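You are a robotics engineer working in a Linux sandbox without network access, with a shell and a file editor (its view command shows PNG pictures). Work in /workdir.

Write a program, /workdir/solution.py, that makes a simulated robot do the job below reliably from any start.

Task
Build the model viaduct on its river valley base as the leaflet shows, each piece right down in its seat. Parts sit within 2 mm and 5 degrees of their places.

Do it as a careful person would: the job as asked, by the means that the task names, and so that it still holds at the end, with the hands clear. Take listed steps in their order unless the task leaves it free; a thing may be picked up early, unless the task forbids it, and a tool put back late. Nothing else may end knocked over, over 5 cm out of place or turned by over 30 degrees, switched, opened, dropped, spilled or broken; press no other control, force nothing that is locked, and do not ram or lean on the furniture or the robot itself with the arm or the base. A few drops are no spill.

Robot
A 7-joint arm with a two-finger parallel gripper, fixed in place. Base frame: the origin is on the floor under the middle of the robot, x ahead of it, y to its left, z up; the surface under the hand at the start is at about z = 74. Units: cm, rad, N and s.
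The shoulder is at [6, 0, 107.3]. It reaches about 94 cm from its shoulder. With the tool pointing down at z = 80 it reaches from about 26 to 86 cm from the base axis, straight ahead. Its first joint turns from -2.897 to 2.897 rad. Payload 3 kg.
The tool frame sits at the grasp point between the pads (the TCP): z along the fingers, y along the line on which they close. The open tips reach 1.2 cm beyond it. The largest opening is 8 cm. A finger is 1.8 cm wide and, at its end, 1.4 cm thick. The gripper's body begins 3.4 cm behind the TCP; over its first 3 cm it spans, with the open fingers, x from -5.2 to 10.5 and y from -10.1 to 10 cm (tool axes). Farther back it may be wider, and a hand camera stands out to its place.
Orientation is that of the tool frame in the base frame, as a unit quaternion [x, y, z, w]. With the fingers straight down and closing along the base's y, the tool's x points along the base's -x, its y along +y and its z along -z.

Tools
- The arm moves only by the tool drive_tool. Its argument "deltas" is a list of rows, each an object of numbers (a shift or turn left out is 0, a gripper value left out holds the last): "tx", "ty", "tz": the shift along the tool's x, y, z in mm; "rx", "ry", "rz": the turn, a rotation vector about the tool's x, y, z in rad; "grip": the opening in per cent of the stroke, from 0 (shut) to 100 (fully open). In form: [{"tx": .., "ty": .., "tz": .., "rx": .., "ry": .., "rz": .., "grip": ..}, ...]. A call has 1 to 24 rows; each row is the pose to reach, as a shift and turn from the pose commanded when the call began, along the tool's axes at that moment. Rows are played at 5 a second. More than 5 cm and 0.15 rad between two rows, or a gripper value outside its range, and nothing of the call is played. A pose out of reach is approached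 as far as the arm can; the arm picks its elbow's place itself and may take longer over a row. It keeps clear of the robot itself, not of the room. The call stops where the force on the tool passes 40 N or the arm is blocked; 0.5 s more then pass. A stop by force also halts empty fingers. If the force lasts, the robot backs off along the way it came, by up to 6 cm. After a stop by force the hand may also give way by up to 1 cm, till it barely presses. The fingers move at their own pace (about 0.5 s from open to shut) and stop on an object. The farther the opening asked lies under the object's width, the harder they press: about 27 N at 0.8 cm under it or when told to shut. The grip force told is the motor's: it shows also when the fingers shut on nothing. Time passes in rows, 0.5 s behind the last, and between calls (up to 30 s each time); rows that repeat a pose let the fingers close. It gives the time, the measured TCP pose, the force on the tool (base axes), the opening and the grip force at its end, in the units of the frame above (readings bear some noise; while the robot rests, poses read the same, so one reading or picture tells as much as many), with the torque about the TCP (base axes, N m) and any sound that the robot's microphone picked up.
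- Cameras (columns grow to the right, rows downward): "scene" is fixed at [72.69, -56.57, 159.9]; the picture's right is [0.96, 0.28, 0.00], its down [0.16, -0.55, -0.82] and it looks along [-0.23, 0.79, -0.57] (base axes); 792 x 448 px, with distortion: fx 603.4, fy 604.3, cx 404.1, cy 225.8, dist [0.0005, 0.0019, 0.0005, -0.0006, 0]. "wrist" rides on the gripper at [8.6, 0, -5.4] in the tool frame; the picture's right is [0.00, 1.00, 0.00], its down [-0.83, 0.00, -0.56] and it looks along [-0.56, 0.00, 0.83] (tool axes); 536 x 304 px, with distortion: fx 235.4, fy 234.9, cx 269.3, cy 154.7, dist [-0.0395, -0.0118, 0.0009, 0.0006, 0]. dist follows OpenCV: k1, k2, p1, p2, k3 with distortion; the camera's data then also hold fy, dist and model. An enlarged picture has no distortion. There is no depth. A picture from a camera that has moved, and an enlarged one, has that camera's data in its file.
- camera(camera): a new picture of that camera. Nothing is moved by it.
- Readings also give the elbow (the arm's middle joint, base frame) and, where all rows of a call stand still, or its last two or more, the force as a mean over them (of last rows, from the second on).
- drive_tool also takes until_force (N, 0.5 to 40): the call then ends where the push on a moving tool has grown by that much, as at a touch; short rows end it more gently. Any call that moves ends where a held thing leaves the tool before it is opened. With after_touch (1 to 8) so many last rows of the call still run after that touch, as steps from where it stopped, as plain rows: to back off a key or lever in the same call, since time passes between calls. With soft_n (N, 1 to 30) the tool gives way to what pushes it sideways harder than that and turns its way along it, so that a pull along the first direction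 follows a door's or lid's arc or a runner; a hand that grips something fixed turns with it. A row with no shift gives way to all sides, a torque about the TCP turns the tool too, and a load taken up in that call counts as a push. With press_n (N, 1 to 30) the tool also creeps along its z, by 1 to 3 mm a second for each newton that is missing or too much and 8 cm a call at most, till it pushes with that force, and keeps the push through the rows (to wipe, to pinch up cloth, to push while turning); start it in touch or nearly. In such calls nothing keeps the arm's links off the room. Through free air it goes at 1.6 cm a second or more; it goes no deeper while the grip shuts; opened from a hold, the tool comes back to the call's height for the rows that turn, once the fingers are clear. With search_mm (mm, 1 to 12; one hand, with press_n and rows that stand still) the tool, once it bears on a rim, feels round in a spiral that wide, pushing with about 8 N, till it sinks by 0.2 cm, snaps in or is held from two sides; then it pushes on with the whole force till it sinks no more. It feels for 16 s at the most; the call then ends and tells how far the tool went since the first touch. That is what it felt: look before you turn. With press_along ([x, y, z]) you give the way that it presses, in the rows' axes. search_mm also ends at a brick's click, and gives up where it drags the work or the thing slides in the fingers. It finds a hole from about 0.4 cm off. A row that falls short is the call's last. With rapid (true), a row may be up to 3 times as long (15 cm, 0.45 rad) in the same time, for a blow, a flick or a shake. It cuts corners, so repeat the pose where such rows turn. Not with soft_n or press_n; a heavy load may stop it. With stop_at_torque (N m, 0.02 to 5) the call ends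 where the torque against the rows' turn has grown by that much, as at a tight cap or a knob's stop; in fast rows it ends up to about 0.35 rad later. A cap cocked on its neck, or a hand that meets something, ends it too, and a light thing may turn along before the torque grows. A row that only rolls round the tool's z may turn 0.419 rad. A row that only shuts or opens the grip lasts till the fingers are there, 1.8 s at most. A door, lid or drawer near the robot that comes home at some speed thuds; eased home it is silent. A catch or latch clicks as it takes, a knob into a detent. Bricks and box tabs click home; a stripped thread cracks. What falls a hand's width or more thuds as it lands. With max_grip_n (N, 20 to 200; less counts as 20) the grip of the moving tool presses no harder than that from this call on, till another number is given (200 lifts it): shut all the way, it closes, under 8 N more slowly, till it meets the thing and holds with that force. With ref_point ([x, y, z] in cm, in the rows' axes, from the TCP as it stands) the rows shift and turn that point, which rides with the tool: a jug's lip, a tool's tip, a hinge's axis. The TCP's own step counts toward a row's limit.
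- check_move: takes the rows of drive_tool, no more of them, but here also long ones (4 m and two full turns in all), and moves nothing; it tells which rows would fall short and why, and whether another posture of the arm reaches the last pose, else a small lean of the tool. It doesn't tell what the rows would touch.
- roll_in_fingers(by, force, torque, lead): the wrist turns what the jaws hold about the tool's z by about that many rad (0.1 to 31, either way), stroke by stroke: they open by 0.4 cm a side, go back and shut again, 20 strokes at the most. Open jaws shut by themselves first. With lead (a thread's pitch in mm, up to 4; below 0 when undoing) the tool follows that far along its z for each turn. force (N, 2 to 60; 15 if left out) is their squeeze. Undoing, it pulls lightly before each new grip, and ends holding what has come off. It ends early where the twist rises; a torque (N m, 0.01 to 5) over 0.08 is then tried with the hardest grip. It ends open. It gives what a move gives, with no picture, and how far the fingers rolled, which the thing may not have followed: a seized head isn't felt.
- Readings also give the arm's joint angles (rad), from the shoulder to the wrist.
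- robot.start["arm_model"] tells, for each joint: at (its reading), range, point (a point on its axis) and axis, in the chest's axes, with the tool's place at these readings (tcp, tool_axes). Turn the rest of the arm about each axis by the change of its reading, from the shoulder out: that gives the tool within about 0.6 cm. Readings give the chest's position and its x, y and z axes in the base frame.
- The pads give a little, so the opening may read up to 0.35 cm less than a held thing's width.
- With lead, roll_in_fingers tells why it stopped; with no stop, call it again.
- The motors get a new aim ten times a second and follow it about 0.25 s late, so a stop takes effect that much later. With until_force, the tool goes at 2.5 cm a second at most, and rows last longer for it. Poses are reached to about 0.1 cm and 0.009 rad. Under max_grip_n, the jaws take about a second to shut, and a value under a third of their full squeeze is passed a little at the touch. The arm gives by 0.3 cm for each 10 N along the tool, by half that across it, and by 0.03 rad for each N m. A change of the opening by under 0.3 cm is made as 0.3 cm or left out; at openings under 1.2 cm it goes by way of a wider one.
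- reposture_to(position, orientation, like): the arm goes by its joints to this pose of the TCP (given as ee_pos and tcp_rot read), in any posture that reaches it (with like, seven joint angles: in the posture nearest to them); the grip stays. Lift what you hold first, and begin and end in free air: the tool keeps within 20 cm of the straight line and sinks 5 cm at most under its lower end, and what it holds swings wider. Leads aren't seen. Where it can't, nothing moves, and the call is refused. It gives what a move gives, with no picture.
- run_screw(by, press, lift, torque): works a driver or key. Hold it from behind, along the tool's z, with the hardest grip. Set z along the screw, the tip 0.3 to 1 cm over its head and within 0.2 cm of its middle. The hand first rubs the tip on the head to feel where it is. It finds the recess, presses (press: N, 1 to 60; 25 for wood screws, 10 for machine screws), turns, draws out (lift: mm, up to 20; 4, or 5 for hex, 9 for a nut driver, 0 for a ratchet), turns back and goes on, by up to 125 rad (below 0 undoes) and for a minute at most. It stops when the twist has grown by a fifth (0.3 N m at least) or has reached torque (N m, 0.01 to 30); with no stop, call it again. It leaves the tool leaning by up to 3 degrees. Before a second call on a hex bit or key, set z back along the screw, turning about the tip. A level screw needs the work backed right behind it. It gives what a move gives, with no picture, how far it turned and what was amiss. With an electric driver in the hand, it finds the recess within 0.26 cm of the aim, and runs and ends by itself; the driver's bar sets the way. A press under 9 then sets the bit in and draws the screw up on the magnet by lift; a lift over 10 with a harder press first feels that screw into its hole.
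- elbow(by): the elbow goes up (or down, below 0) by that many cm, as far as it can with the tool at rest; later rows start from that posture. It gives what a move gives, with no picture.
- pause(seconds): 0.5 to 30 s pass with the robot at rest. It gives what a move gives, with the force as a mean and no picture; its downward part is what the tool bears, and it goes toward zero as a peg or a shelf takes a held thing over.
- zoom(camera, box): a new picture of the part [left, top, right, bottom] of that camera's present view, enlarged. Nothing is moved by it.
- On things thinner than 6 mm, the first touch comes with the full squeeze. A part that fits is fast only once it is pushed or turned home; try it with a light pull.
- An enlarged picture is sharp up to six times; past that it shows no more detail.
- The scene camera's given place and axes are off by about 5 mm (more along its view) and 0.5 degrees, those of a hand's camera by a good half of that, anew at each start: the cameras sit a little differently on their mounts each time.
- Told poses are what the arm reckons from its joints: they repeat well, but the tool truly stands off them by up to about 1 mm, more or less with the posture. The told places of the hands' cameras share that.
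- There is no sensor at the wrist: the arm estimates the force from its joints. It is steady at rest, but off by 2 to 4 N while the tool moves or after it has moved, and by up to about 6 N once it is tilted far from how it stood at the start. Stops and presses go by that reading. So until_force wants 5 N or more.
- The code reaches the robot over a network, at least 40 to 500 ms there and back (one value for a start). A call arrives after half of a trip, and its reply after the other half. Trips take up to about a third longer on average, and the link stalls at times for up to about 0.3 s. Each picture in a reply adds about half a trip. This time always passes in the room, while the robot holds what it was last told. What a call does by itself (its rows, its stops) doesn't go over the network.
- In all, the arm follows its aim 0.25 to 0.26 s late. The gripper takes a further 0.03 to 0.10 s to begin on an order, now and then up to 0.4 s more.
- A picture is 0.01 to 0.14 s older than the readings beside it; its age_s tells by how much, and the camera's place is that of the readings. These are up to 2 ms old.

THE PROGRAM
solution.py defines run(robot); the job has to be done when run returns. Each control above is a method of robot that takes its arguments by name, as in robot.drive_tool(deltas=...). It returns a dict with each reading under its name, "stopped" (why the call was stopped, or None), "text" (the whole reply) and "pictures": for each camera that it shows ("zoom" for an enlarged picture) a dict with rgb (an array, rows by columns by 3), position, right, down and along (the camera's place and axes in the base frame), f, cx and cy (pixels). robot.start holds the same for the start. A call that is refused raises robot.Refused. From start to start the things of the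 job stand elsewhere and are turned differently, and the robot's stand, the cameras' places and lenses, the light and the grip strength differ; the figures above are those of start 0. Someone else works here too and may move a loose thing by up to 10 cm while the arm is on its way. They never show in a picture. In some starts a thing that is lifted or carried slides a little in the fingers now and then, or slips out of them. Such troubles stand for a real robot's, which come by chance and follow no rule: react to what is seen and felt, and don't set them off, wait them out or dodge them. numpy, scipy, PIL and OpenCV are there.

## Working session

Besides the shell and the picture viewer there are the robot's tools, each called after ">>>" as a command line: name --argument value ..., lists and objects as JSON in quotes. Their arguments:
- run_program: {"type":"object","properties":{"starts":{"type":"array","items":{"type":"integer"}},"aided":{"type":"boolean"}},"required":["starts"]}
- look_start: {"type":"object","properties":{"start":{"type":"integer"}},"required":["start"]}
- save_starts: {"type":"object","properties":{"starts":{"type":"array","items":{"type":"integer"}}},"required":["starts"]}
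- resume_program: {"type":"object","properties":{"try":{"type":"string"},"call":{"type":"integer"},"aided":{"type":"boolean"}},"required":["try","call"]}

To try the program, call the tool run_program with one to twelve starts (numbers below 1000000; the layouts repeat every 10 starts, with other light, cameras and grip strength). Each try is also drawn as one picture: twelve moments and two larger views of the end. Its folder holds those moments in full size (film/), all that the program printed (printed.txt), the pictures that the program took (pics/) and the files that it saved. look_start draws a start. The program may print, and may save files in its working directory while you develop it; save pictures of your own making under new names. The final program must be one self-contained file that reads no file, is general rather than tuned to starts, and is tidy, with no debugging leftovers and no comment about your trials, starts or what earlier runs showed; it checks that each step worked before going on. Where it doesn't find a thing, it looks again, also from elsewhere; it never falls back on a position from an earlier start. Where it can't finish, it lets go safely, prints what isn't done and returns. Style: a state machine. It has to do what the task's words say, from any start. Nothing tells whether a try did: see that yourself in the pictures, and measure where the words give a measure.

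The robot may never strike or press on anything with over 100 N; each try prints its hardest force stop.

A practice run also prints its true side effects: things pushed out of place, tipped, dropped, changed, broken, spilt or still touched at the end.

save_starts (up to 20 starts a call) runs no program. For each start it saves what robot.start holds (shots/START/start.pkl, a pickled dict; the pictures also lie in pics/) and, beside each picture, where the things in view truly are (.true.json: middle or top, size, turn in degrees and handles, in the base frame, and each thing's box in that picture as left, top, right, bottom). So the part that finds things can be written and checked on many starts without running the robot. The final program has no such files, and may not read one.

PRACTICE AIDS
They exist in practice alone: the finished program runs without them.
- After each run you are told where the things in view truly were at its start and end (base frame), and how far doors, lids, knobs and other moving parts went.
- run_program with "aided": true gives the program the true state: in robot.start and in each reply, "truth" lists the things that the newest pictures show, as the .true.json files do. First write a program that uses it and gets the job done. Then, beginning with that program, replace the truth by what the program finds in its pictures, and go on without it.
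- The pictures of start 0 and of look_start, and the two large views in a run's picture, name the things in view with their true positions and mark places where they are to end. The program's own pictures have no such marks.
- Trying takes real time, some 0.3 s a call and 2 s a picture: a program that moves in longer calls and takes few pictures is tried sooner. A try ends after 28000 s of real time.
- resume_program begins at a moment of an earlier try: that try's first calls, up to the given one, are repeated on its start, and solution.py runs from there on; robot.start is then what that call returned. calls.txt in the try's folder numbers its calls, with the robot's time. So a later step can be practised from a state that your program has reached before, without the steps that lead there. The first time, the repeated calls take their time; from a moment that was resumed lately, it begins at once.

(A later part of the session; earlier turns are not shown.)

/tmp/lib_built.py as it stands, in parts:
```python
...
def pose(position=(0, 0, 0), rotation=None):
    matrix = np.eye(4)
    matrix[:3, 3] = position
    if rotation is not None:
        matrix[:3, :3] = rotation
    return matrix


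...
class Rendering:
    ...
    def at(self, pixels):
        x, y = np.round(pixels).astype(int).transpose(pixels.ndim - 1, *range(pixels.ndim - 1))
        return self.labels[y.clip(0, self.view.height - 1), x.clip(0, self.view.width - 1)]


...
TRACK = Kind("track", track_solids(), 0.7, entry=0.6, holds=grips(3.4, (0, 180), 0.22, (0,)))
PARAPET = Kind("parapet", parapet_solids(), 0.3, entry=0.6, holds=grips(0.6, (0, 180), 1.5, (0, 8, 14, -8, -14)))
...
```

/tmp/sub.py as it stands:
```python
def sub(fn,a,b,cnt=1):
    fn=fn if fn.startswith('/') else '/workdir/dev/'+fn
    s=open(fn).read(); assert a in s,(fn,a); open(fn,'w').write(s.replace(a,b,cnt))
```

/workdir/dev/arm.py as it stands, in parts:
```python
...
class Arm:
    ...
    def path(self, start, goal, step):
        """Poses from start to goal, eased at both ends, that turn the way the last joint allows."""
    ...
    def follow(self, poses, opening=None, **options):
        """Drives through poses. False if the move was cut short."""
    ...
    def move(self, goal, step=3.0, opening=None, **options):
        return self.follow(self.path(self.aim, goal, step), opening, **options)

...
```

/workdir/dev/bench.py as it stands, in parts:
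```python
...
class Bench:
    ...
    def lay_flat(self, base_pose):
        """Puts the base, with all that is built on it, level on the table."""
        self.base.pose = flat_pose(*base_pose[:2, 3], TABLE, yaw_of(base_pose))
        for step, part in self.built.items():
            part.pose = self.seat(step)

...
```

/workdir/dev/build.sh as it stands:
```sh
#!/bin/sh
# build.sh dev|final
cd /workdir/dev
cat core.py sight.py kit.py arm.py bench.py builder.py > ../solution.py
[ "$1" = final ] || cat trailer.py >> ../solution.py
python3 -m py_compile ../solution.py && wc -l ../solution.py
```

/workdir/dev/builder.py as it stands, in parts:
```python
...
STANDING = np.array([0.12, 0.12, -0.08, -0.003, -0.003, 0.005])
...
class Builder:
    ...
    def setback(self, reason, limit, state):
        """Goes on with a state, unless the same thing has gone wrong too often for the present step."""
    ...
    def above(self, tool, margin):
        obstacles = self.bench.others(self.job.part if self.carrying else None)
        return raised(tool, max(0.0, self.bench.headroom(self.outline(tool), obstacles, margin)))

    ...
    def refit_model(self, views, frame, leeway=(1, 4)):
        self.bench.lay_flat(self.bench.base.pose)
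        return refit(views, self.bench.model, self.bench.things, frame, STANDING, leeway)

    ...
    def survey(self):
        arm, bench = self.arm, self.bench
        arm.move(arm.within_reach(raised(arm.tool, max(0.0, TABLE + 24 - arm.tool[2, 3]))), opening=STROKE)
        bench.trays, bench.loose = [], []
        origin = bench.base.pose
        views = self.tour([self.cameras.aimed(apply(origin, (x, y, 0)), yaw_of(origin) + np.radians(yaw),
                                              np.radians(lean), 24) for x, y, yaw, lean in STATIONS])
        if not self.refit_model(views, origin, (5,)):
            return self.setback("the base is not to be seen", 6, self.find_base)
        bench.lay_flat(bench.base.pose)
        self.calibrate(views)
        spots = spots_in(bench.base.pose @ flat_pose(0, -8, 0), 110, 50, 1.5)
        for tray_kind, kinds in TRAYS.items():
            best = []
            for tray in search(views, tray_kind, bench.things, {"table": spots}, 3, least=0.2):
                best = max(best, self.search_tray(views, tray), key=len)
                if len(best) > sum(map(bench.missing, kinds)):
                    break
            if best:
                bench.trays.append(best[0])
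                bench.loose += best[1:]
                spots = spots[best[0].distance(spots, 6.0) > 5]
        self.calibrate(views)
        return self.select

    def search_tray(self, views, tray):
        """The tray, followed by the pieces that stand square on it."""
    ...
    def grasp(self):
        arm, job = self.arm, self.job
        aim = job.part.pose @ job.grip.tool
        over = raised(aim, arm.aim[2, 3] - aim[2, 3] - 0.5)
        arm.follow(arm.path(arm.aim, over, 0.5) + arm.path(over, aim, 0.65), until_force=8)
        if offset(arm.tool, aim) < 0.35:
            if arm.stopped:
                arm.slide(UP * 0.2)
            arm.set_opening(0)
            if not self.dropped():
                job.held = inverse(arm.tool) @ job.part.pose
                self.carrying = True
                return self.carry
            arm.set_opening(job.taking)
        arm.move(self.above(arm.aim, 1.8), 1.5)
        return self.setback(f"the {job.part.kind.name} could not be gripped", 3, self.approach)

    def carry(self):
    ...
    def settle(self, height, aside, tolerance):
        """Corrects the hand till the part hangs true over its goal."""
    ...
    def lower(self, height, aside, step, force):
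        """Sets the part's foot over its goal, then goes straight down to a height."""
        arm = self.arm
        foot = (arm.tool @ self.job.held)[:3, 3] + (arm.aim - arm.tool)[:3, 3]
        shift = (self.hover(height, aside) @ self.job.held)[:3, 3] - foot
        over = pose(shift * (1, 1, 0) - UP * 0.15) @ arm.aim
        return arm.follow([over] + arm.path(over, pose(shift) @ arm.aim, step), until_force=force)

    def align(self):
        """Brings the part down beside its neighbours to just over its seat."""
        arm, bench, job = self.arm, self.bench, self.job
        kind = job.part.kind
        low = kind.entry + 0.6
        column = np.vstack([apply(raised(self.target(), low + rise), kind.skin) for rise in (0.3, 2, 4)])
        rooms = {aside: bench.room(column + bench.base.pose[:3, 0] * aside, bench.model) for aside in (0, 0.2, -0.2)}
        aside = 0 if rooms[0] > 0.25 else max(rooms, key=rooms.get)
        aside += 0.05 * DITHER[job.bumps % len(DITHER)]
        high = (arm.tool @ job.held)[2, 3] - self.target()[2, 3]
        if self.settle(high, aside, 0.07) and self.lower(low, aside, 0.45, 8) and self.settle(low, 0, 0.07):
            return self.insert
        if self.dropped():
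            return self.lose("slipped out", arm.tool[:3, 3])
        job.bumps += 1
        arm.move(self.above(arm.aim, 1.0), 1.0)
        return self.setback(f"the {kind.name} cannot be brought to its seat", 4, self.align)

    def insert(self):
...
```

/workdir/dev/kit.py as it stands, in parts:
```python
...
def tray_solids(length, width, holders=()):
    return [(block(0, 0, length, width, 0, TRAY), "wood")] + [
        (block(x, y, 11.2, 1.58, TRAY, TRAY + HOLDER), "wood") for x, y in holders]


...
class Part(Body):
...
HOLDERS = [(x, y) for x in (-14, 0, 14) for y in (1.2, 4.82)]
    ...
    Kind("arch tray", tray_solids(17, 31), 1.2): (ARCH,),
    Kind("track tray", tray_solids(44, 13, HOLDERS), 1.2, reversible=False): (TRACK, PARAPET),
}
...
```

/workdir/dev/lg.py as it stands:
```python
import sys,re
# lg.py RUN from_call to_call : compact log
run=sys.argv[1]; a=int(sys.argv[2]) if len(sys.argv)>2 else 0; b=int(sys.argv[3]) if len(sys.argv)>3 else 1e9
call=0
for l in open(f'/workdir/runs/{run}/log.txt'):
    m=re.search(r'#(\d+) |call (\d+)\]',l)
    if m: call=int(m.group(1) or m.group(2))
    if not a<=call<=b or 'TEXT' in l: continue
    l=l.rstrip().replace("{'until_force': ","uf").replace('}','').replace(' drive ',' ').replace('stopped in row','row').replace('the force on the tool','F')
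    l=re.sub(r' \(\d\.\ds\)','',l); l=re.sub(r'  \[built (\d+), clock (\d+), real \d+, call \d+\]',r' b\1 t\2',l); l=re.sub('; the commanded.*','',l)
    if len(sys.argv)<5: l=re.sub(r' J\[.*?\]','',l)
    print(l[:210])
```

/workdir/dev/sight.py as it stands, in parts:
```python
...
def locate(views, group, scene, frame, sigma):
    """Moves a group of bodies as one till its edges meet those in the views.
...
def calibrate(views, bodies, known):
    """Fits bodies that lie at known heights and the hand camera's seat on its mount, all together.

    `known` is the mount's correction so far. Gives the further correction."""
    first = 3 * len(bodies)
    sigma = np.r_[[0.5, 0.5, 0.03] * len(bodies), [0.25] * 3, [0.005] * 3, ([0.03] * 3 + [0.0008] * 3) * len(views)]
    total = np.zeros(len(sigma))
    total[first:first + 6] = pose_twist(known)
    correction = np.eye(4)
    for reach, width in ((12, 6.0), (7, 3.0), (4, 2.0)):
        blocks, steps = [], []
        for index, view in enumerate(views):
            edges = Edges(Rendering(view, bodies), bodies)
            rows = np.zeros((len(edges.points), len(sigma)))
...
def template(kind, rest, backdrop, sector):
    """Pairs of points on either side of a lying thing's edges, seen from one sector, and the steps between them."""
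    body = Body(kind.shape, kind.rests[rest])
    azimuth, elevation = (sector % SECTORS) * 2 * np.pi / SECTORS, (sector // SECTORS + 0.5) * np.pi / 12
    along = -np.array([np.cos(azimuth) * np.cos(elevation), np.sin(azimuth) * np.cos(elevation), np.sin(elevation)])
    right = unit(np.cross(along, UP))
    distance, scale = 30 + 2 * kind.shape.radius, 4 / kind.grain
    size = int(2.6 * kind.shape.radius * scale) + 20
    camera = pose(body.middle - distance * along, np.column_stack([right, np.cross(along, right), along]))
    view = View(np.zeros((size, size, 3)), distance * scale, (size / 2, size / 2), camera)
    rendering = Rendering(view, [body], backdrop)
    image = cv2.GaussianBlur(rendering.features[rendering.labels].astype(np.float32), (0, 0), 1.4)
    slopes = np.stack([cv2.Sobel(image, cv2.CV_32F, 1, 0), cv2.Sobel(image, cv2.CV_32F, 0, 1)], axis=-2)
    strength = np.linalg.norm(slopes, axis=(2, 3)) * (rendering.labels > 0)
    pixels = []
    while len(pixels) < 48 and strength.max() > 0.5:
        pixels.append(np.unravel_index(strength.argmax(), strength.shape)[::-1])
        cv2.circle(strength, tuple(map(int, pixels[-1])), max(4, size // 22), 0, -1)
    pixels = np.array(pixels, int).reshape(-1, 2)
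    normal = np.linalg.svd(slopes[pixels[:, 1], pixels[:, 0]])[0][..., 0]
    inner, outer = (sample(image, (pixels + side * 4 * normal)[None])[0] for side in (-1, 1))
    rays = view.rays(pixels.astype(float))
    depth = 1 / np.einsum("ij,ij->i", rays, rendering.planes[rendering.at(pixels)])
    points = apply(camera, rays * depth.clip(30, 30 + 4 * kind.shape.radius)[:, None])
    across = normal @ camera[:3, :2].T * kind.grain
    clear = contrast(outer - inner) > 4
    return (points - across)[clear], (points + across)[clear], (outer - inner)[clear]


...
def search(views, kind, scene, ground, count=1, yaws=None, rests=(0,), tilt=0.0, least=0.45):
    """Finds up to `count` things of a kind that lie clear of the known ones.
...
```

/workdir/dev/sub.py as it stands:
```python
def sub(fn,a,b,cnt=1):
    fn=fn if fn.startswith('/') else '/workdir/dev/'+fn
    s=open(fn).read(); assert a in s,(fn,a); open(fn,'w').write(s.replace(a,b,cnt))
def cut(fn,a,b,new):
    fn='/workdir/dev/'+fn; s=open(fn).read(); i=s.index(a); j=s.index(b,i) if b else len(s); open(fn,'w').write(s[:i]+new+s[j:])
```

View /tmp/m.png

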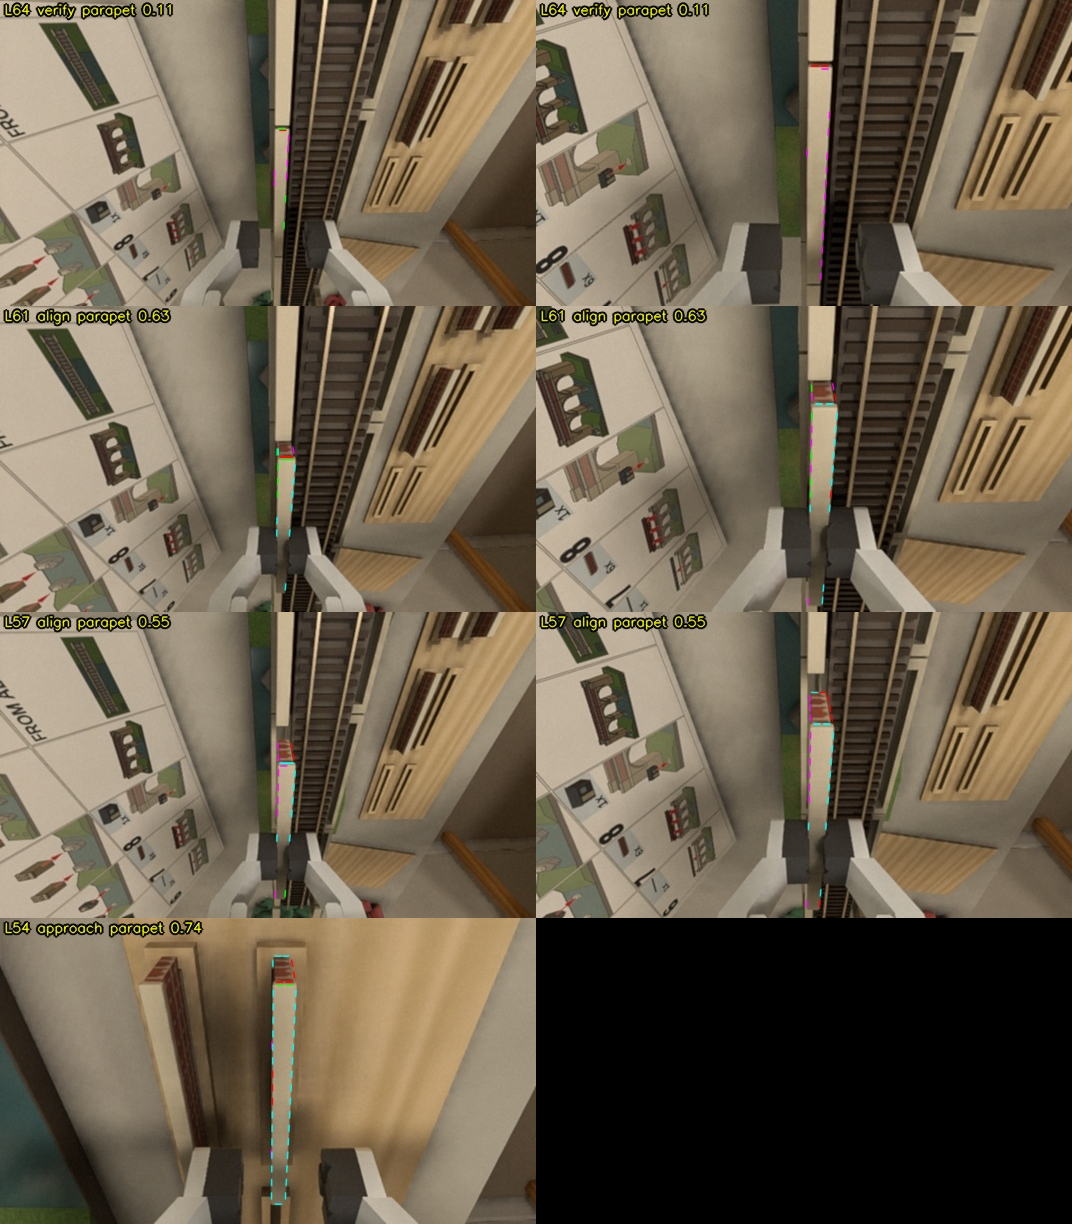

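```bash
cd /workdir/dev; cat > /tmp/p1.py <<'EOF'
import sys; sys.path.insert(0,'/workdir/dev')
from sub import *
sub('sight.py','''    pixels = []
    while len(pixels) < 48 and strength.max() > 0.5:''','''    pixels = []
    while not pixels or (len(pixels) < 48 and strength.max() > 0.5):''')
sub('sight.py','''    pixels = np.array(pixels, int).reshape(-1, 2)
''','''    pixels = np.array(pixels)
''')
sub('sight.py','''    depth = 1 / np.einsum("ij,ij->i", rays, rendering.planes[rendering.at(pixels)])
''','''    depth = 1 / np.einsum("ij,ij->i", rays, rendering.planes[rendering.at(pixels)]).clip(1e-3)
''')
sub('builder.py','''        if self.settle(high, aside, 0.07) and self.lower(low, aside, 0.45, 8) and self.settle(low, 0, 0.07):''',
'''        tolerance = 0.12 if kind is TRACK else 0.07
        if self.settle(high, aside, tolerance) and self.lower(low, aside, 0.45, 8) and self.settle(low, 0, tolerance):''')
sub('builder.py','''        arm.move(self.above(arm.aim, 1.8), 1.5)
        return self.verify
''','''        over = self.above(arm.aim, 1.8)
        aside = pose(-4 * self.bench.base.pose[:3, 1] * (job.part.kind is PARAPET)) @ over
        arm.follow(arm.path(arm.aim, over, 1.5) + arm.path(over, self.above(aside, 1.8), 2.5))
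        return self.verify
''')
EOF
python3 /tmp/p1.py; sh build.sh dev; ls /workdir/runs/014_start4/snap; tail -5 /workdir/runs/014_start4/calls.txt; head -3 /workdir/runs/014_start4/calls.txt; grep -n "^2[56][0-9]" /workdir/runs/014_start4/calls.txt | cut -c1-100 | head -20
```

```text
1455 ../solution.py
0184_select.pkl
0192_align.pkl
0223_select.pkl
0229_align.pkl
0239_select.pkl
0245_align.pkl
0255_select.pkl
0261_align.pkl
276 473.4 s zoom
277 479.1 s drive_tool
278 484.7 s drive_tool
279 485.8 s drive_tool
280 486.1 s zoom
1 0.1 s zoom
2 3.2 s drive_tool
3 6.5 s drive_tool
250:250 429.0 s zoom
251:251 433.4 s drive_tool
252:252 435.6 s drive_tool
253:253 436.9 s drive_tool
254:254 437.1 s zoom
255:255 437.5 s zoom
256:256 442.2 s drive_tool
257:257 442.5 s zoom
258:258 444.6 s drive_tool
259:259 445.9 s drive_tool
260:260 447.3 s drive_tool
261:261 451.3 s drive_tool
262:262 451.5 s zoom
263:263 451.9 s zoom
264:264 454.9 s drive_tool
265:265 455.1 s zoom
266:266 455.4 s zoom
267:267 459.8 s drive_tool
268:268 461.6 s drive_tool
269:269 462.9 s drive_tool
```

```bash
cd /workdir/dev; echo '{"overlay":1,"record":1,"joints":1,"max_setbacks":7}' > cfg.json
```

```text
(no output)
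```

>>> run_program --starts '[5,7]'

```text
start 5: the program ran to its end; ended at 185 s after 98 calls; force stops 0; side effects: none; picture: runs/015_start5/film.png
truly, at the start (base frame, cm): river valley base middle [45.1, 57.9, 76.2], turned -40.0 degrees; pier footing middle [51.9, 25.2, 76.1], turned -46.0 degrees; viaduct pier middle [60.7, 31.0, 77.6], turned -46.0 degrees; viaduct abutment middle [67.3, 38.5, 81.9], turned -46.0 degrees; pier footing middle [56.2, 20.8, 76.1], turned -46.0 degrees; viaduct pier middle [66.2, 25.3, 77.6], turned -46.0 degrees; viaduct abutment middle [73.7, 32.0, 81.9], turned -46.0 degrees; viaduct arch middle [7.0, 73.6, 77.9], turned -54.0 degrees; viaduct arch middle [15.3, 79.7, 77.9], turned -54.0 degrees; viaduct arch middle [23.7, 85.9, 77.9], turned -54.0 degrees; ballasted track middle [28.0, 43.3, 75.2], turned -46.0 degrees; brick parapet middle [21.9, 57.0, 76.0], turned -46.0 degrees; brick parapet middle [31.7, 47.0, 76.0], turned -46.0 degrees; brick parapet middle [41.5, 37.0, 76.0], turned -46.0 degrees; brick parapet middle [24.5, 59.5, 76.0], turned -46.0 degrees; brick parapet middle [34.3, 49.5, 76.0], turned -46.0 degrees
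truly, at the end (base frame, cm): river valley base middle [45.1, 57.9, 76.2], turned -40.0 degrees; pier footing middle [51.9, 25.2, 76.1], turned -46.0 degrees; viaduct pier middle [60.7, 31.0, 77.6], turned -46.0 degrees; viaduct abutment middle [67.3, 38.5, 81.9], turned -46.0 degrees; pier footing middle [56.2, 20.8, 76.1], turned -46.0 degrees; viaduct pier middle [66.2, 25.3, 77.6], turned -46.0 degrees; viaduct abutment middle [73.7, 32.0, 81.9], turned -46.0 degrees; viaduct arch middle [7.0, 73.6, 77.9], turned -54.0 degrees; viaduct arch middle [15.3, 79.7, 77.9], turned -54.0 degrees; viaduct arch middle [23.7, 85.9, 77.9], turned -54.0 degrees; ballasted track middle [28.0, 43.3, 75.2], turned -46.0 degrees; brick parapet middle [21.9, 57.0, 76.0], turned -46.0 degrees; brick parapet middle [31.7, 47.0, 76.0], turned -46.0 degrees; brick parapet middle [41.5, 37.0, 76.0], turned -46.0 degrees; brick parapet middle [24.5, 59.5, 76.0], turned -46.0 degrees; brick parapet middle [34.3, 49.5, 76.0], turned -46.0 degrees
Giving up: the base is not to be seen.
Not done: 2 x pier footing, 2 x pier, 2 x abutment, 3 x arch, 1 x track, 6 x parapet, 1 x hut
built 0 calls 98 clock 185 real 173 0:the base is not to be seen; 0:the base is not to be seen; 0:the base is not to be seen; 0:the base is not to be seen; 0:the base is not to be seen; 0:the base is not to be seen; 0:the base is not to be seen

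start 7: the program ran to its end; ended at 219 s after 101 calls; force stops 0; side effects: none; picture: runs/015_start7/film.png
truly, at the start (base frame, cm): river valley base middle [45.9, 58.3, 76.2], turned -40.0 degrees; pier footing middle [52.1, 25.2, 76.1], turned -45.0 degrees; viaduct pier middle [60.8, 31.1, 77.6], turned -45.0 degrees; viaduct abutment middle [67.3, 38.7, 81.9], turned -45.0 degrees; pier footing middle [56.5, 20.9, 76.1], turned -45.0 degrees; viaduct pier middle [66.5, 25.5, 77.6], turned -45.0 degrees; viaduct abutment middle [73.8, 32.2, 81.9], turned -45.0 degrees; viaduct arch middle [7.5, 69.0, 77.9], turned -47.0 degrees; viaduct arch middle [15.1, 76.1, 77.9], turned -47.0 degrees; viaduct arch middle [22.7, 83.2, 77.9], turned -47.0 degrees; ballasted track middle [29.9, 41.8, 75.2], turned -44.0 degrees; brick parapet middle [23.4, 55.2, 76.0], turned -44.0 degrees; brick parapet middle [33.5, 45.5, 76.0], turned -44.0 degrees; brick parapet middle [43.6, 35.8, 76.0], turned -44.0 degrees; brick parapet middle [25.9, 57.8, 76.0], turned -44.0 degrees; brick parapet middle [36.0, 48.1, 76.0], turned -44.0 degrees
truly, at the end (base frame, cm): river valley base middle [45.9, 58.3, 76.2], turned -40.0 degrees; pier footing middle [52.1, 25.2, 76.1], turned -45.0 degrees; viaduct pier middle [60.8, 31.1, 77.6], turned -45.0 degrees; viaduct abutment middle [67.3, 38.7, 81.9], turned -45.0 degrees; pier footing middle [43.0, 63.3, 76.9], turned -40.0 degrees; viaduct pier middle [66.5, 25.5, 77.6], turned -45.0 degrees; viaduct abutment middle [73.8, 32.2, 81.9], turned -45.0 degrees; viaduct arch middle [7.5, 69.0, 77.9], turned -47.0 degrees; viaduct arch middle [15.1, 76.1, 77.9], turned -47.0 degrees; viaduct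 arch middle [22.7, 83.2, 77.9], turned -47.0 degrees; ballasted track middle [29.9, 41.8, 75.2], turned -44.0 degrees; brick parapet middle [23.4, 55.2, 76.0], turned -44.0 degrees; brick parapet middle [33.5, 45.5, 76.0], turned -44.0 degrees; brick parapet middle [43.6, 35.8, 76.0], turned -44.0 degrees; brick parapet middle [25.9, 57.8, 76.0], turned -44.0 degrees; brick parapet middle [36.0, 48.1, 76.0], turned -44.0 degrees
Giving up: no pier footing can be taken.
Not done: 1 x pier footing, 2 x pier, 2 x abutment, 3 x arch, 1 x track, 6 x parapet, 1 x hut
built 1 calls 101 clock 218 real 228 0:the base is not to be seen; 0:the base is not to be seen; 0:the base is not to be seen; 0:the base is not to be seen; 0:the base is not to be seen; 1:no pier footing can be taken
```

```bash
cd /workdir; python3 dev/lg.py 015_start5 0 30 | cut -c1-150; echo; python3 dev/lg.py 015_start7 0 200 | grep -v "#" | cut -c1-170
```

```text
FIND_BASE b0 t0
   search base spots=9304 views=1: [45.74 56.64 74.00]-39.3
SURVEY b0 t0
   #2 n=1  -> [-1.88 49.12 103.11] yaw-179.9 lean0.0 F[0.0 0.0 0.0] gap7.99/0
   #3 n=17  -> [16.54 58.94 98.04] yaw-109.6 lean0.2 F[-0.9 0.9 -0.4] gap7.99/0
   #5 n=12  -> [42.35 45.26 98.07] yaw-54.4 lean12.0 F[-1.0 1.5 -0.4] gap7.99/0
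   #7 n=21  -> [36.83 45.77 98.01] yaw-129.4 lean14.8 F[-2.0 0.6 -0.6] gap7.99/0
   #9 n=18  -> [42.43 47.84 97.99] yaw155.9 lean0.0 F[-1.1 1.5 -0.9] gap7.99/0
   #11 n=9  -> [48.11 25.26 98.01] yaw-169.3 lean12.1 F[-1.3 2.3 -0.1] gap7.99/0
   #13 n=19  -> [67.16 17.49 97.96] yaw-89.5 lean0.1 F[-0.9 2.0 -1.5] gap7.99/0
   L001 base q=0.49 d=[-1.26 0.66 0.09] r=[0.1 0.1 -0.5]
   L002 base q=0.50 d=[-0.01 0.00 0.02] r=[0.0 0.0 0.0]
!! SETBACK the base is not to be seen
FIND_BASE b0 t28
   search base spots=9304 views=1: [45.77 56.65 74.00]-39.1
SURVEY b0 t28
   #16 n=1  -> [67.15 17.52 97.97] yaw-89.5 lean0.1 F[-0.9 1.7 -1.3] gap7.99/0
   #17 n=3  -> [67.31 17.57 97.98] yaw-89.0 lean0.1 F[-2.2 1.4 1.1] gap7.99/0
   #19 n=19  -> [48.18 25.34 98.04] yaw-169.2 lean12.2 F[-0.6 -0.3 -1.1] gap7.99/0
   #21 n=9  -> [42.36 47.80 97.93] yaw156.1 lean0.1 F[-0.9 0.7 -1.8] gap7.99/0
   #23 n=18  -> [36.90 45.65 97.98] yaw-129.4 lean14.9 F[-0.5 0.5 0.0] gap7.99/0
   #25 n=21  -> [42.36 45.33 97.98] yaw-54.3 lean12.2 F[-0.9 1.6 0.7] gap7.99/0
   #27 n=12  -> [16.44 58.76 97.93] yaw-109.2 lean0.2 F[0.3 1.2 0.0] gap7.99/0
   L003 base q=0.49 d=[-1.25 0.62 0.11] r=[0.1 0.1 -0.7]
   L004 base q=0.49 d=[-0.00 -0.00 0.02] r=[0.0 0.0 -0.0]
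!! SETBACK the base is not to be seen
FIND_BASE b0 t54
   search base spots=9304 views=1: [45.74 56.64 74.00]-39.3
SURVEY b0 t54
   #30 n=1  -> [16.49 58.73 98.03] yaw-109.1 lean0.1 F[-1.0 1.4 0.2] gap7.99/0

FIND_BASE b0 t0
   search base spots=9304 views=1: [46.29 57.82 74.00]-39.7
SURVEY b0 t0
   L001 base q=0.44 d=[-0.40 0.29 -0.00] r=[-0.2 -0.0 0.0]
   L002 base q=0.49 d=[-0.00 -0.00 0.00] r=[-0.1 -0.0 -0.0]
!! SETBACK the base is not to be seen
FIND_BASE b0 t29
   search base spots=9304 views=1: [46.28 57.83 74.00]-39.8
SURVEY b0 t29
   L003 base q=0.44 d=[-0.87 0.33 -0.06] r=[-0.2 0.1 -0.0]
   L004 base q=0.51 d=[-0.01 0.01 -0.01] r=[-0.0 0.0 0.0]
!! SETBACK the base is not to be seen
FIND_BASE b0 t55
   search base spots=9304 views=1: [46.30 57.82 74.00]-39.7
SURVEY b0 t55
   L005 base q=0.42 d=[-0.39 0.29 0.01] r=[-0.2 -0.0 -0.0]
   L006 base q=0.49 d=[-0.01 -0.00 0.00] r=[-0.1 -0.0 0.0]
!! SETBACK the base is not to be seen
FIND_BASE b0 t82
   search base spots=9304 views=1: [46.30 57.82 74.00]-39.8
SURVEY b0 t82
   L007 base q=0.43 d=[-0.38 0.30 -0.00] r=[-0.2 -0.0 0.0]
   L008 base q=0.48 d=[-0.00 -0.00 0.00] r=[-0.1 -0.0 0.0]
!! SETBACK the base is not to be seen
FIND_BASE b0 t108
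   search base spots=9304 views=1: [46.30 57.82 74.00]-39.7
SURVEY b0 t108
   L009 base q=0.44 d=[-0.86 0.33 -0.04] r=[-0.3 0.1 -0.0]
   L010 base q=0.51 d=[-0.02 0.00 -0.01] r=[-0.1 0.0 0.0]
!! SETBACK the base is not to be seen
FIND_BASE b0 t134
   search base spots=9304 views=1: [46.29 57.82 74.00]-39.8
SURVEY b0 t134
   L011 base q=0.47 d=[-0.90 0.34 -0.06] r=[-0.2 0.1 0.0]
   L012 base q=0.53 d=[-0.02 0.00 -0.01] r=[-0.1 0.0 -0.0]
   calibrate [0.033 -0.143 -0.554] [0.0015 0.0002 -0.0009] rise 0.000
   search masonry tray spots=2516 views=6: [63.31 28.10 74.00]134.8 [14.53 76.93 73.98]133.2 [6.11 77.22 73.99]42.9
   search pier footing spots=2967 views=6: [52.14 25.32 74.59]134.9 [56.54 20.93 74.59]135.0
   search pier spots=3744 views=6: [60.80 31.16 74.61]135.3 [66.50 25.51 74.60]135.1
   search abutment spots=2457 views=6: [67.77 38.35 74.60]-44.9 [74.28 31.85 74.61]-45.0
   search hut spots=4895 views=6: [61.06 16.40 74.60]134.6
   search arch tray spots=1995 views=6: [15.21 76.21 73.98]133.1 [5.34 76.51 73.99]43.1 [35.92 38.72 73.98]46.1
   search arch spots=2622 views=6: [7.56 69.05 74.56]133.1 [15.13 76.12 74.58]133.2 [22.71 83.23 74.58]133.0
   search track tray spots=1508 views=6: [32.71 44.69 73.94]136.0 [41.38 36.34 73.97]-43.7 [36.82 40.71 73.97]-43.9
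   search track spots=1197 views=6: [29.93 41.83 74.54]136.0
   search parapet spots=6 views=6:
   search track spots=1197 views=6: [29.95 41.83 74.56]-44.0
   search parapet spots=6 views=6: [34.58 49.52 75.23]-43.8 [32.12 46.92 75.22]-44.0 [42.19 37.19 75.23]-44.1 [44.67 39.79 75.23]-44.2
   search track spots=1197 views=6: [29.94 41.82 74.56]-44.0
   search parapet spots=6 views=6: [37.68 41.55 75.23]-44.0 [27.58 51.31 75.23]-44.0 [40.16 44.15 75.23]-43.9 [30.07 53.89 75.23]-44.1 [47.72 31.84 75.23]-44.3
   calibrate [0.009 -0.148 -0.575] [0.0014 0.0008 -0.0008] rise 0.000
SELECT b0 t161
APPROACH b0 t161 pier footing step 0 at [56.53 20.92 74.59] lean 0 open [5.0 4.4]
   L015 pier footing q=0.90 d=[-0.03 0.05 0.00] r=[-0.0 -0.0 -0.0]
GRASP b0 t198
CARRY b0 t202
ALIGN b0 t208
   L016 base q=0.82 d=[0.02 0.01 -0.04] r=[0.0 -0.1 0.0]
   L017 pier footing q=0.32 d=[0.38 0.02 0.52] r=[0.5 -1.5 0.1]
   L018 pier footing q=0.33 d=[-0.00 -0.01 0.03] r=[0.1 -0.4 -0.0]
   L019 pier footing q=0.77 d=[0.01 -0.06 1.39] r=[0.2 -0.2 -0.1]
   L020 pier footing q=0.77 d=[-0.00 -0.00 0.01] r=[0.0 -0.0 0.0]
   L021 base q=0.77 d=[-0.01 0.03 -0.03] r=[0.0 -0.1 0.0]
   L022 pier footing q=0.73 d=[0.01 0.00 -0.01] r=[0.3 0.1 0.1]
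INSERT b0 t211
RELEASE b0 t216
VERIFY b0 t218
   L023 base q=0.67 d=[-0.03 -0.02 -0.04] r=[0.0 -0.1 -0.0]
   L024 base q=0.80 d=[-0.00 0.00 0.00] r=[-0.0 -0.0 0.0]
   L025 pier footing q=0.80 d=[0.02 0.01 0.01] r=[-0.1 0.0 -0.2]
SELECT b1 t218
!! SETBACK no pier footing can be taken
GIVE_UP b1 t218
```

```bash
cd /workdir/dev; cat > /tmp/p2.py <<'EOF'
import sys; sys.path.insert(0,'/workdir/dev')
from sub import *
sub('sight.py','[0.5, 0.5, 0.03] * len(bodies), [0.25] * 3, [0.005] * 3,','[0.5, 0.5, 0.03] * len(bodies), (0.3, 0.3, 0.5), [0.005] * 3,')
sub('builder.py','''        if not self.refit_model(views, origin, (5,)):
            return self.setback("the base is not to be seen", 6, self.find_base)
        bench.lay_flat(bench.base.pose)
        self.calibrate(views)
''','''        locate(views, [bench.base], [], origin, np.abs(STANDING) * (7, 7, 3, 1, 1, 5))
        bench.lay_flat(bench.base.pose)
        self.calibrate(views)
        if not self.refit_model(views, origin):
            self.cameras.correction["wrist"] = np.eye(4)
            return self.setback("the base is not to be seen", 6, self.find_base)
''')
sub('builder.py','''            for tray in search(views, tray_kind, bench.things, {"table": spots}, 3, least=0.2):
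                best = max(best, self.search_tray(views, tray), key=len)
''','''            guesses = search(views, tray_kind, bench.things, {"table": spots}, 3, least=0.2)
            for tray, end in product(guesses, tray_kind.ends):
                best = max(best, self.search_tray(views, Part(tray_kind, tray.pose @ end)), key=len)
''')
sub('kit.py','tray_solids(44, 13, HOLDERS), 1.2, reversible=False)','tray_solids(44, 13, HOLDERS), 1.2)')
EOF
python3 /tmp/p2.py; sh build.sh dev;  echo '{"overlay":1,"record":1,"joints":1,"max_setbacks":0,"stop_built":0}' > cfg.json
```

```text
1458 ../solution.py
```

>>> save_starts --starts '[20,21,22,23,24,25,26,27,28,29,5,7]'

```text
shots/20: start.pkl, pics/000_scene.true.json, pics/000_wrist.true.json
shots/21: start.pkl, pics/000_scene.true.json, pics/000_wrist.true.json
shots/22: start.pkl, pics/000_scene.true.json, pics/000_wrist.true.json
shots/23: start.pkl, pics/000_scene.true.json, pics/000_wrist.true.json
shots/24: start.pkl, pics/000_scene.true.json, pics/000_wrist.true.json
shots/25: start.pkl, pics/000_scene.true.json, pics/000_wrist.true.json
shots/26: start.pkl, pics/000_scene.true.json, pics/000_wrist.true.json
shots/27: start.pkl, pics/000_scene.true.json, pics/000_wrist.true.json
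shots/28: start.pkl, pics/000_scene.true.json, pics/000_wrist.true.json
shots/29: start.pkl, pics/000_scene.true.json, pics/000_wrist.true.json
shots/5: start.pkl, pics/000_scene.true.json, pics/000_wrist.true.json
shots/7: start.pkl, pics/000_scene.true.json, pics/000_wrist.true.json
```

>>> run_program --starts '[20,21,22,23,28,29]'

```text
start 20: the program ran to its end; ended at 27 s after 14 calls; force stops 0; side effects: none; picture: runs/017_start20/film.png
truly, at the start (base frame, cm): river valley base middle [45.3, 58.7, 76.2], turned -52.0 degrees; pier footing middle [53.0, 22.7, 76.1], turned -39.0 degrees; viaduct pier middle [61.0, 29.5, 77.6], turned -39.0 degrees; viaduct abutment middle [66.6, 37.8, 81.9], turned -39.0 degrees; pier footing middle [57.8, 18.8, 76.1], turned -39.0 degrees; viaduct pier middle [67.2, 24.5, 77.6], turned -39.0 degrees; viaduct abutment middle [73.8, 32.0, 81.9], turned -39.0 degrees; viaduct arch middle [4.5, 73.5, 77.9], turned -59.0 degrees; viaduct arch middle [13.5, 78.8, 77.9], turned -59.0 degrees; viaduct arch middle [22.4, 84.1, 77.9], turned -59.0 degrees; ballasted track middle [29.0, 43.1, 75.2], turned -45.0 degrees; brick parapet middle [22.8, 56.7, 76.0], turned -45.0 degrees; brick parapet middle [32.7, 46.8, 76.0], turned -45.0 degrees; brick parapet middle [42.6, 36.9, 76.0], turned -45.0 degrees; brick parapet middle [25.3, 59.3, 76.0], turned -45.0 degrees; brick parapet middle [35.2, 49.4, 76.0], turned -45.0 degrees
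truly, at the end (base frame, cm): river valley base middle [45.3, 58.7, 76.2], turned -52.0 degrees; pier footing middle [53.0, 22.7, 76.1], turned -39.0 degrees; viaduct pier middle [61.0, 29.5, 77.6], turned -39.0 degrees; viaduct abutment middle [66.6, 37.8, 81.9], turned -39.0 degrees; pier footing middle [57.8, 18.8, 76.1], turned -39.0 degrees; viaduct pier middle [67.2, 24.5, 77.6], turned -39.0 degrees; viaduct abutment middle [73.8, 32.0, 81.9], turned -39.0 degrees; viaduct arch middle [4.5, 73.5, 77.9], turned -59.0 degrees; viaduct arch middle [13.5, 78.8, 77.9], turned -59.0 degrees; viaduct arch middle [22.4, 84.1, 77.9], turned -59.0 degrees; ballasted track middle [29.0, 43.1, 75.2], turned -45.0 degrees; brick parapet middle [22.8, 56.7, 76.0], turned -45.0 degrees; brick parapet middle [32.7, 46.8, 76.0], turned -45.0 degrees; brick parapet middle [42.6, 36.9, 76.0], turned -45.0 degrees; brick parapet middle [25.3, 59.3, 76.0], turned -45.0 degrees; brick parapet middle [35.2, 49.4, 76.0], turned -45.0 degrees
built 0 calls 14 clock 27 real 125

start 21: the program ran to its end; ended at 27 s after 14 calls; force stops 0; side effects: none; picture: runs/017_start21/film.png
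truly, at the start (base frame, cm): river valley base middle [44.2, 58.6, 76.2], turned -50.0 degrees; pier footing middle [51.0, 24.0, 76.1], turned -44.0 degrees; viaduct pier middle [59.6, 30.0, 77.6], turned -44.0 degrees; viaduct abutment middle [66.0, 37.8, 81.9], turned -44.0 degrees; pier footing middle [55.5, 19.7, 76.1], turned -44.0 degrees; viaduct pier middle [65.4, 24.5, 77.6], turned -44.0 degrees; viaduct abutment middle [72.6, 31.4, 81.9], turned -44.0 degrees; viaduct arch middle [5.2, 72.2, 77.9], turned -54.0 degrees; viaduct arch middle [13.6, 78.4, 77.9], turned -54.0 degrees; viaduct arch middle [22.0, 84.6, 77.9], turned -54.0 degrees; ballasted track middle [29.5, 41.9, 75.2], turned -45.0 degrees; brick parapet middle [23.2, 55.5, 76.0], turned -45.0 degrees; brick parapet middle [33.1, 45.6, 76.0], turned -45.0 degrees; brick parapet middle [43.0, 35.7, 76.0], turned -45.0 degrees; brick parapet middle [25.8, 58.0, 76.0], turned -45.0 degrees; brick parapet middle [35.7, 48.1, 76.0], turned -45.0 degrees
truly, at the end (base frame, cm): river valley base middle [44.2, 58.6, 76.2], turned -50.0 degrees; pier footing middle [51.0, 24.0, 76.1], turned -44.0 degrees; viaduct pier middle [59.6, 30.0, 77.6], turned -44.0 degrees; viaduct abutment middle [66.0, 37.8, 81.9], turned -44.0 degrees; pier footing middle [55.5, 19.7, 76.1], turned -44.0 degrees; viaduct abutment middle [72.6, 31.4, 81.9], turned -44.0 degrees; viaduct arch middle [5.2, 72.2, 77.9], turned -54.0 degrees; viaduct arch middle [13.6, 78.4, 77.9], turned -54.0 degrees; viaduct arch middle [22.0, 84.6, 77.9], turned -54.0 degrees; ballasted track middle [29.5, 41.9, 75.2], turned -45.0 degrees; brick parapet middle [23.2, 55.5, 76.0], turned -45.0 degrees; brick parapet middle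 [33.1, 45.6, 76.0], turned -45.0 degrees; brick parapet middle [43.0, 35.7, 76.0], turned -45.0 degrees; brick parapet middle [25.8, 58.0, 76.0], turned -45.0 degrees; brick parapet middle [35.7, 48.1, 76.0], turned -45.0 degrees; brick parapet middle [45.6, 38.2, 76.0], turned -45.0 degrees
built 0 calls 14 clock 27 real 121

start 22: the program ran to its end; ended at 28 s after 14 calls; force stops 0; side effects: none; picture: runs/017_start22/film.png
truly, at the start (base frame, cm): river valley base middle [44.6, 60.1, 76.2], turned -41.0 degrees; pier footing middle [50.1, 22.7, 76.1], turned -42.0 degrees; viaduct pier middle [58.5, 28.9, 77.6], turned -42.0 degrees; viaduct abutment middle [64.6, 36.9, 81.9], turned -42.0 degrees; pier footing middle [54.7, 18.5, 76.1], turned -42.0 degrees; viaduct pier middle [64.4, 23.5, 77.6], turned -42.0 degrees; viaduct abutment middle [71.4, 30.7, 81.9], turned -42.0 degrees; viaduct arch middle [6.4, 68.5, 77.9], turned -40.0 degrees; viaduct arch middle [13.1, 76.4, 77.9], turned -40.0 degrees; viaduct arch middle [19.9, 84.4, 77.9], turned -40.0 degrees; ballasted track middle [29.4, 42.0, 75.2], turned -39.0 degrees; brick parapet middle [21.7, 54.9, 76.0], turned -39.0 degrees; brick parapet middle [32.6, 46.1, 76.0], turned -39.0 degrees; brick parapet middle [43.5, 37.3, 76.0], turned -39.0 degrees; brick parapet middle [24.0, 57.7, 76.0], turned -39.0 degrees; brick parapet middle [34.9, 48.9, 76.0], turned -39.0 degrees
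truly, at the end (base frame, cm): river valley base middle [44.6, 60.1, 76.2], turned -41.0 degrees; viaduct abutment middle [64.6, 36.9, 81.9], turned -42.0 degrees; pier footing middle [54.7, 18.5, 76.1], turned -42.0 degrees; viaduct abutment middle [71.4, 30.7, 81.9], turned -42.0 degrees; viaduct arch middle [6.4, 68.5, 77.9], turned -40.0 degrees; viaduct arch middle [13.1, 76.4, 77.9], turned -40.0 degrees; viaduct arch middle [19.9, 84.4, 77.9], turned -40.0 degrees; ballasted track middle [29.4, 42.0, 75.2], turned -39.0 degrees; brick parapet middle [21.7, 54.9, 76.0], turned -39.0 degrees; brick parapet middle [32.6, 46.1, 76.0], turned -39.0 degrees; brick parapet middle [43.5, 37.3, 76.0], turned -39.0 degrees; brick parapet middle [24.0, 57.7, 76.0], turned -39.0 degrees; brick parapet middle [34.9, 48.9, 76.0], turned -39.0 degrees; brick parapet middle [45.8, 40.1, 76.0], turned -39.0 degrees; arch board middle [13.1, 76.4, 74.3], turned -40.0 degrees; parapet board middle [31.9, 45.1, 74.6], turned -39.0 degrees
built 0 calls 14 clock 28 real 112

start 23: the program ran to its end; ended at 27 s after 14 calls; force stops 0; side effects: none; picture: runs/017_start23/film.png
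truly, at the start (base frame, cm): river valley base middle [44.4, 58.6, 76.2], turned -47.0 degrees; pier footing middle [52.0, 26.1, 76.1], turned -48.0 degrees; viaduct pier middle [61.0, 31.5, 77.6], turned -48.0 degrees; viaduct abutment middle [67.9, 38.7, 81.9], turned -48.0 degrees; pier footing middle [56.1, 21.5, 76.1], turned -48.0 degrees; viaduct pier middle [66.3, 25.5, 77.6], turned -48.0 degrees; viaduct abutment middle [74.1, 31.9, 81.9], turned -48.0 degrees; viaduct arch middle [4.7, 70.9, 77.9], turned -48.0 degrees; viaduct arch middle [12.4, 77.9, 77.9], turned -48.0 degrees; viaduct arch middle [20.1, 84.9, 77.9], turned -48.0 degrees; ballasted track middle [29.3, 43.7, 75.2], turned -46.0 degrees; brick parapet middle [23.4, 57.5, 76.0], turned -46.0 degrees; brick parapet middle [33.1, 47.3, 76.0], turned -46.0 degrees; brick parapet middle [42.8, 37.2, 76.0], turned -46.0 degrees; brick parapet middle [26.1, 59.9, 76.0], turned -46.0 degrees; brick parapet middle [35.7, 49.8, 76.0], turned -46.0 degrees
truly, at the end (base frame, cm): river valley base middle [44.4, 58.6, 76.2], turned -47.0 degrees; pier footing middle [52.0, 26.1, 76.1], turned -48.0 degrees; viaduct pier middle [61.0, 31.5, 77.6], turned -48.0 degrees; viaduct abutment middle [67.9, 38.7, 81.9], turned -48.0 degrees; pier footing middle [56.1, 21.5, 76.1], turned -48.0 degrees; viaduct pier middle [66.3, 25.5, 77.6], turned -48.0 degrees; viaduct abutment middle [74.1, 31.9, 81.9], turned -48.0 degrees; viaduct arch middle [4.7, 70.9, 77.9], turned -48.0 degrees; viaduct arch middle [12.4, 77.9, 77.9], turned -48.0 degrees; viaduct arch middle [20.1, 84.9, 77.9], turned -48.0 degrees; ballasted track middle [29.3, 43.7, 75.2], turned -46.0 degrees; brick parapet middle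 [23.4, 57.5, 76.0], turned -46.0 degrees; brick parapet middle [33.1, 47.3, 76.0], turned -46.0 degrees; brick parapet middle [42.8, 37.2, 76.0], turned -46.0 degrees; brick parapet middle [26.1, 59.9, 76.0], turned -46.0 degrees; brick parapet middle [35.7, 49.8, 76.0], turned -46.0 degrees
built 0 calls 14 clock 27 real 124

start 28: the program ran to its end; ended at 32 s after 14 calls; force stops 0; side effects: none; picture: runs/017_start28/film.png
truly, at the start (base frame, cm): river valley base middle [44.8, 58.1, 76.2], turned -43.0 degrees; pier footing middle [51.8, 24.3, 76.1], turned -44.0 degrees; viaduct pier middle [60.3, 30.4, 77.6], turned -44.0 degrees; viaduct abutment middle [66.7, 38.1, 81.9], turned -44.0 degrees; pier footing middle [56.3, 20.0, 76.1], turned -44.0 degrees; viaduct pier middle [66.1, 24.8, 77.6], turned -44.0 degrees; viaduct abutment middle [73.3, 31.8, 81.9], turned -44.0 degrees; viaduct arch middle [4.8, 70.7, 77.9], turned -50.0 degrees; viaduct arch middle [12.8, 77.4, 77.9], turned -50.0 degrees; viaduct arch middle [20.8, 84.1, 77.9], turned -50.0 degrees; ballasted track middle [28.9, 44.8, 75.2], turned -45.0 degrees; brick parapet middle [22.6, 58.3, 76.0], turned -45.0 degrees; brick parapet middle [32.6, 48.5, 76.0], turned -45.0 degrees; brick parapet middle [42.6, 38.6, 76.0], turned -45.0 degrees; brick parapet middle [25.1, 60.8, 76.0], turned -45.0 degrees; brick parapet middle [35.1, 51.0, 76.0], turned -45.0 degrees
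truly, at the end (base frame, cm): river valley base middle [44.8, 58.1, 76.2], turned -43.0 degrees; pier footing middle [51.8, 24.3, 76.1], turned -44.0 degrees; viaduct pier middle [60.3, 30.4, 77.6], turned -44.0 degrees; viaduct abutment middle [66.7, 38.1, 81.9], turned -44.0 degrees; pier footing middle [56.3, 20.0, 76.1], turned -44.0 degrees; viaduct pier middle [66.1, 24.8, 77.6], turned -44.0 degrees; viaduct abutment middle [73.3, 31.8, 81.9], turned -44.0 degrees; viaduct arch middle [4.8, 70.7, 77.9], turned -50.0 degrees; viaduct arch middle [12.8, 77.4, 77.9], turned -50.0 degrees; viaduct arch middle [20.8, 84.1, 77.9], turned -50.0 degrees; ballasted track middle [28.9, 44.8, 75.2], turned -45.0 degrees; brick parapet middle [22.6, 58.3, 76.0], turned -45.0 degrees; brick parapet middle [32.6, 48.5, 76.0], turned -45.0 degrees; brick parapet middle [42.6, 38.6, 76.0], turned -45.0 degrees; brick parapet middle [25.1, 60.8, 76.0], turned -45.0 degrees; brick parapet middle [35.1, 51.0, 76.0], turned -45.0 degrees
built 0 calls 14 clock 31 real 126

start 29: the program ran to its end; ended at 30 s after 14 calls; force stops 0; side effects: none; picture: runs/017_start29/film.png
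truly, at the start (base frame, cm): river valley base middle [42.9, 57.8, 76.2], turned -44.0 degrees; pier footing middle [52.4, 25.2, 76.1], turned -43.0 degrees; viaduct pier middle [60.8, 31.4, 77.6], turned -43.0 degrees; viaduct abutment middle [67.0, 39.3, 81.9], turned -43.0 degrees; pier footing middle [56.9, 21.0, 76.1], turned -43.0 degrees; viaduct pier middle [66.7, 26.0, 77.6], turned -43.0 degrees; viaduct abutment middle [73.8, 33.1, 81.9], turned -43.0 degrees; viaduct arch middle [6.6, 71.8, 77.9], turned -53.0 degrees; viaduct arch middle [14.9, 78.1, 77.9], turned -53.0 degrees; viaduct arch middle [23.1, 84.4, 77.9], turned -53.0 degrees; ballasted track middle [29.0, 43.1, 75.2], turned -45.0 degrees; brick parapet middle [22.8, 56.7, 76.0], turned -45.0 degrees; brick parapet middle [32.7, 46.8, 76.0], turned -45.0 degrees; brick parapet middle [42.6, 36.9, 76.0], turned -45.0 degrees; brick parapet middle [25.3, 59.3, 76.0], turned -45.0 degrees; brick parapet middle [35.2, 49.4, 76.0], turned -45.0 degrees
truly, at the end (base frame, cm): river valley base middle [42.9, 57.8, 76.2], turned -44.0 degrees; pier footing middle [52.4, 25.2, 76.1], turned -43.0 degrees; viaduct pier middle [60.8, 31.4, 77.6], turned -43.0 degrees; viaduct abutment middle [67.0, 39.3, 81.9], turned -43.0 degrees; pier footing middle [56.9, 21.0, 76.1], turned -43.0 degrees; viaduct pier middle [66.7, 26.0, 77.6], turned -43.0 degrees; viaduct abutment middle [73.8, 33.1, 81.9], turned -43.0 degrees; viaduct arch middle [6.6, 71.8, 77.9], turned -53.0 degrees; viaduct arch middle [14.9, 78.1, 77.9], turned -53.0 degrees; viaduct arch middle [23.1, 84.4, 77.9], turned -53.0 degrees; ballasted track middle [29.0, 43.1, 75.2], turned -45.0 degrees; brick parapet middle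 [22.8, 56.7, 76.0], turned -45.0 degrees; brick parapet middle [32.7, 46.8, 76.0], turned -45.0 degrees; brick parapet middle [42.6, 36.9, 76.0], turned -45.0 degrees; brick parapet middle [25.3, 59.3, 76.0], turned -45.0 degrees; brick parapet middle [35.2, 49.4, 76.0], turned -45.0 degrees
built 0 calls 14 clock 29 real 113
```

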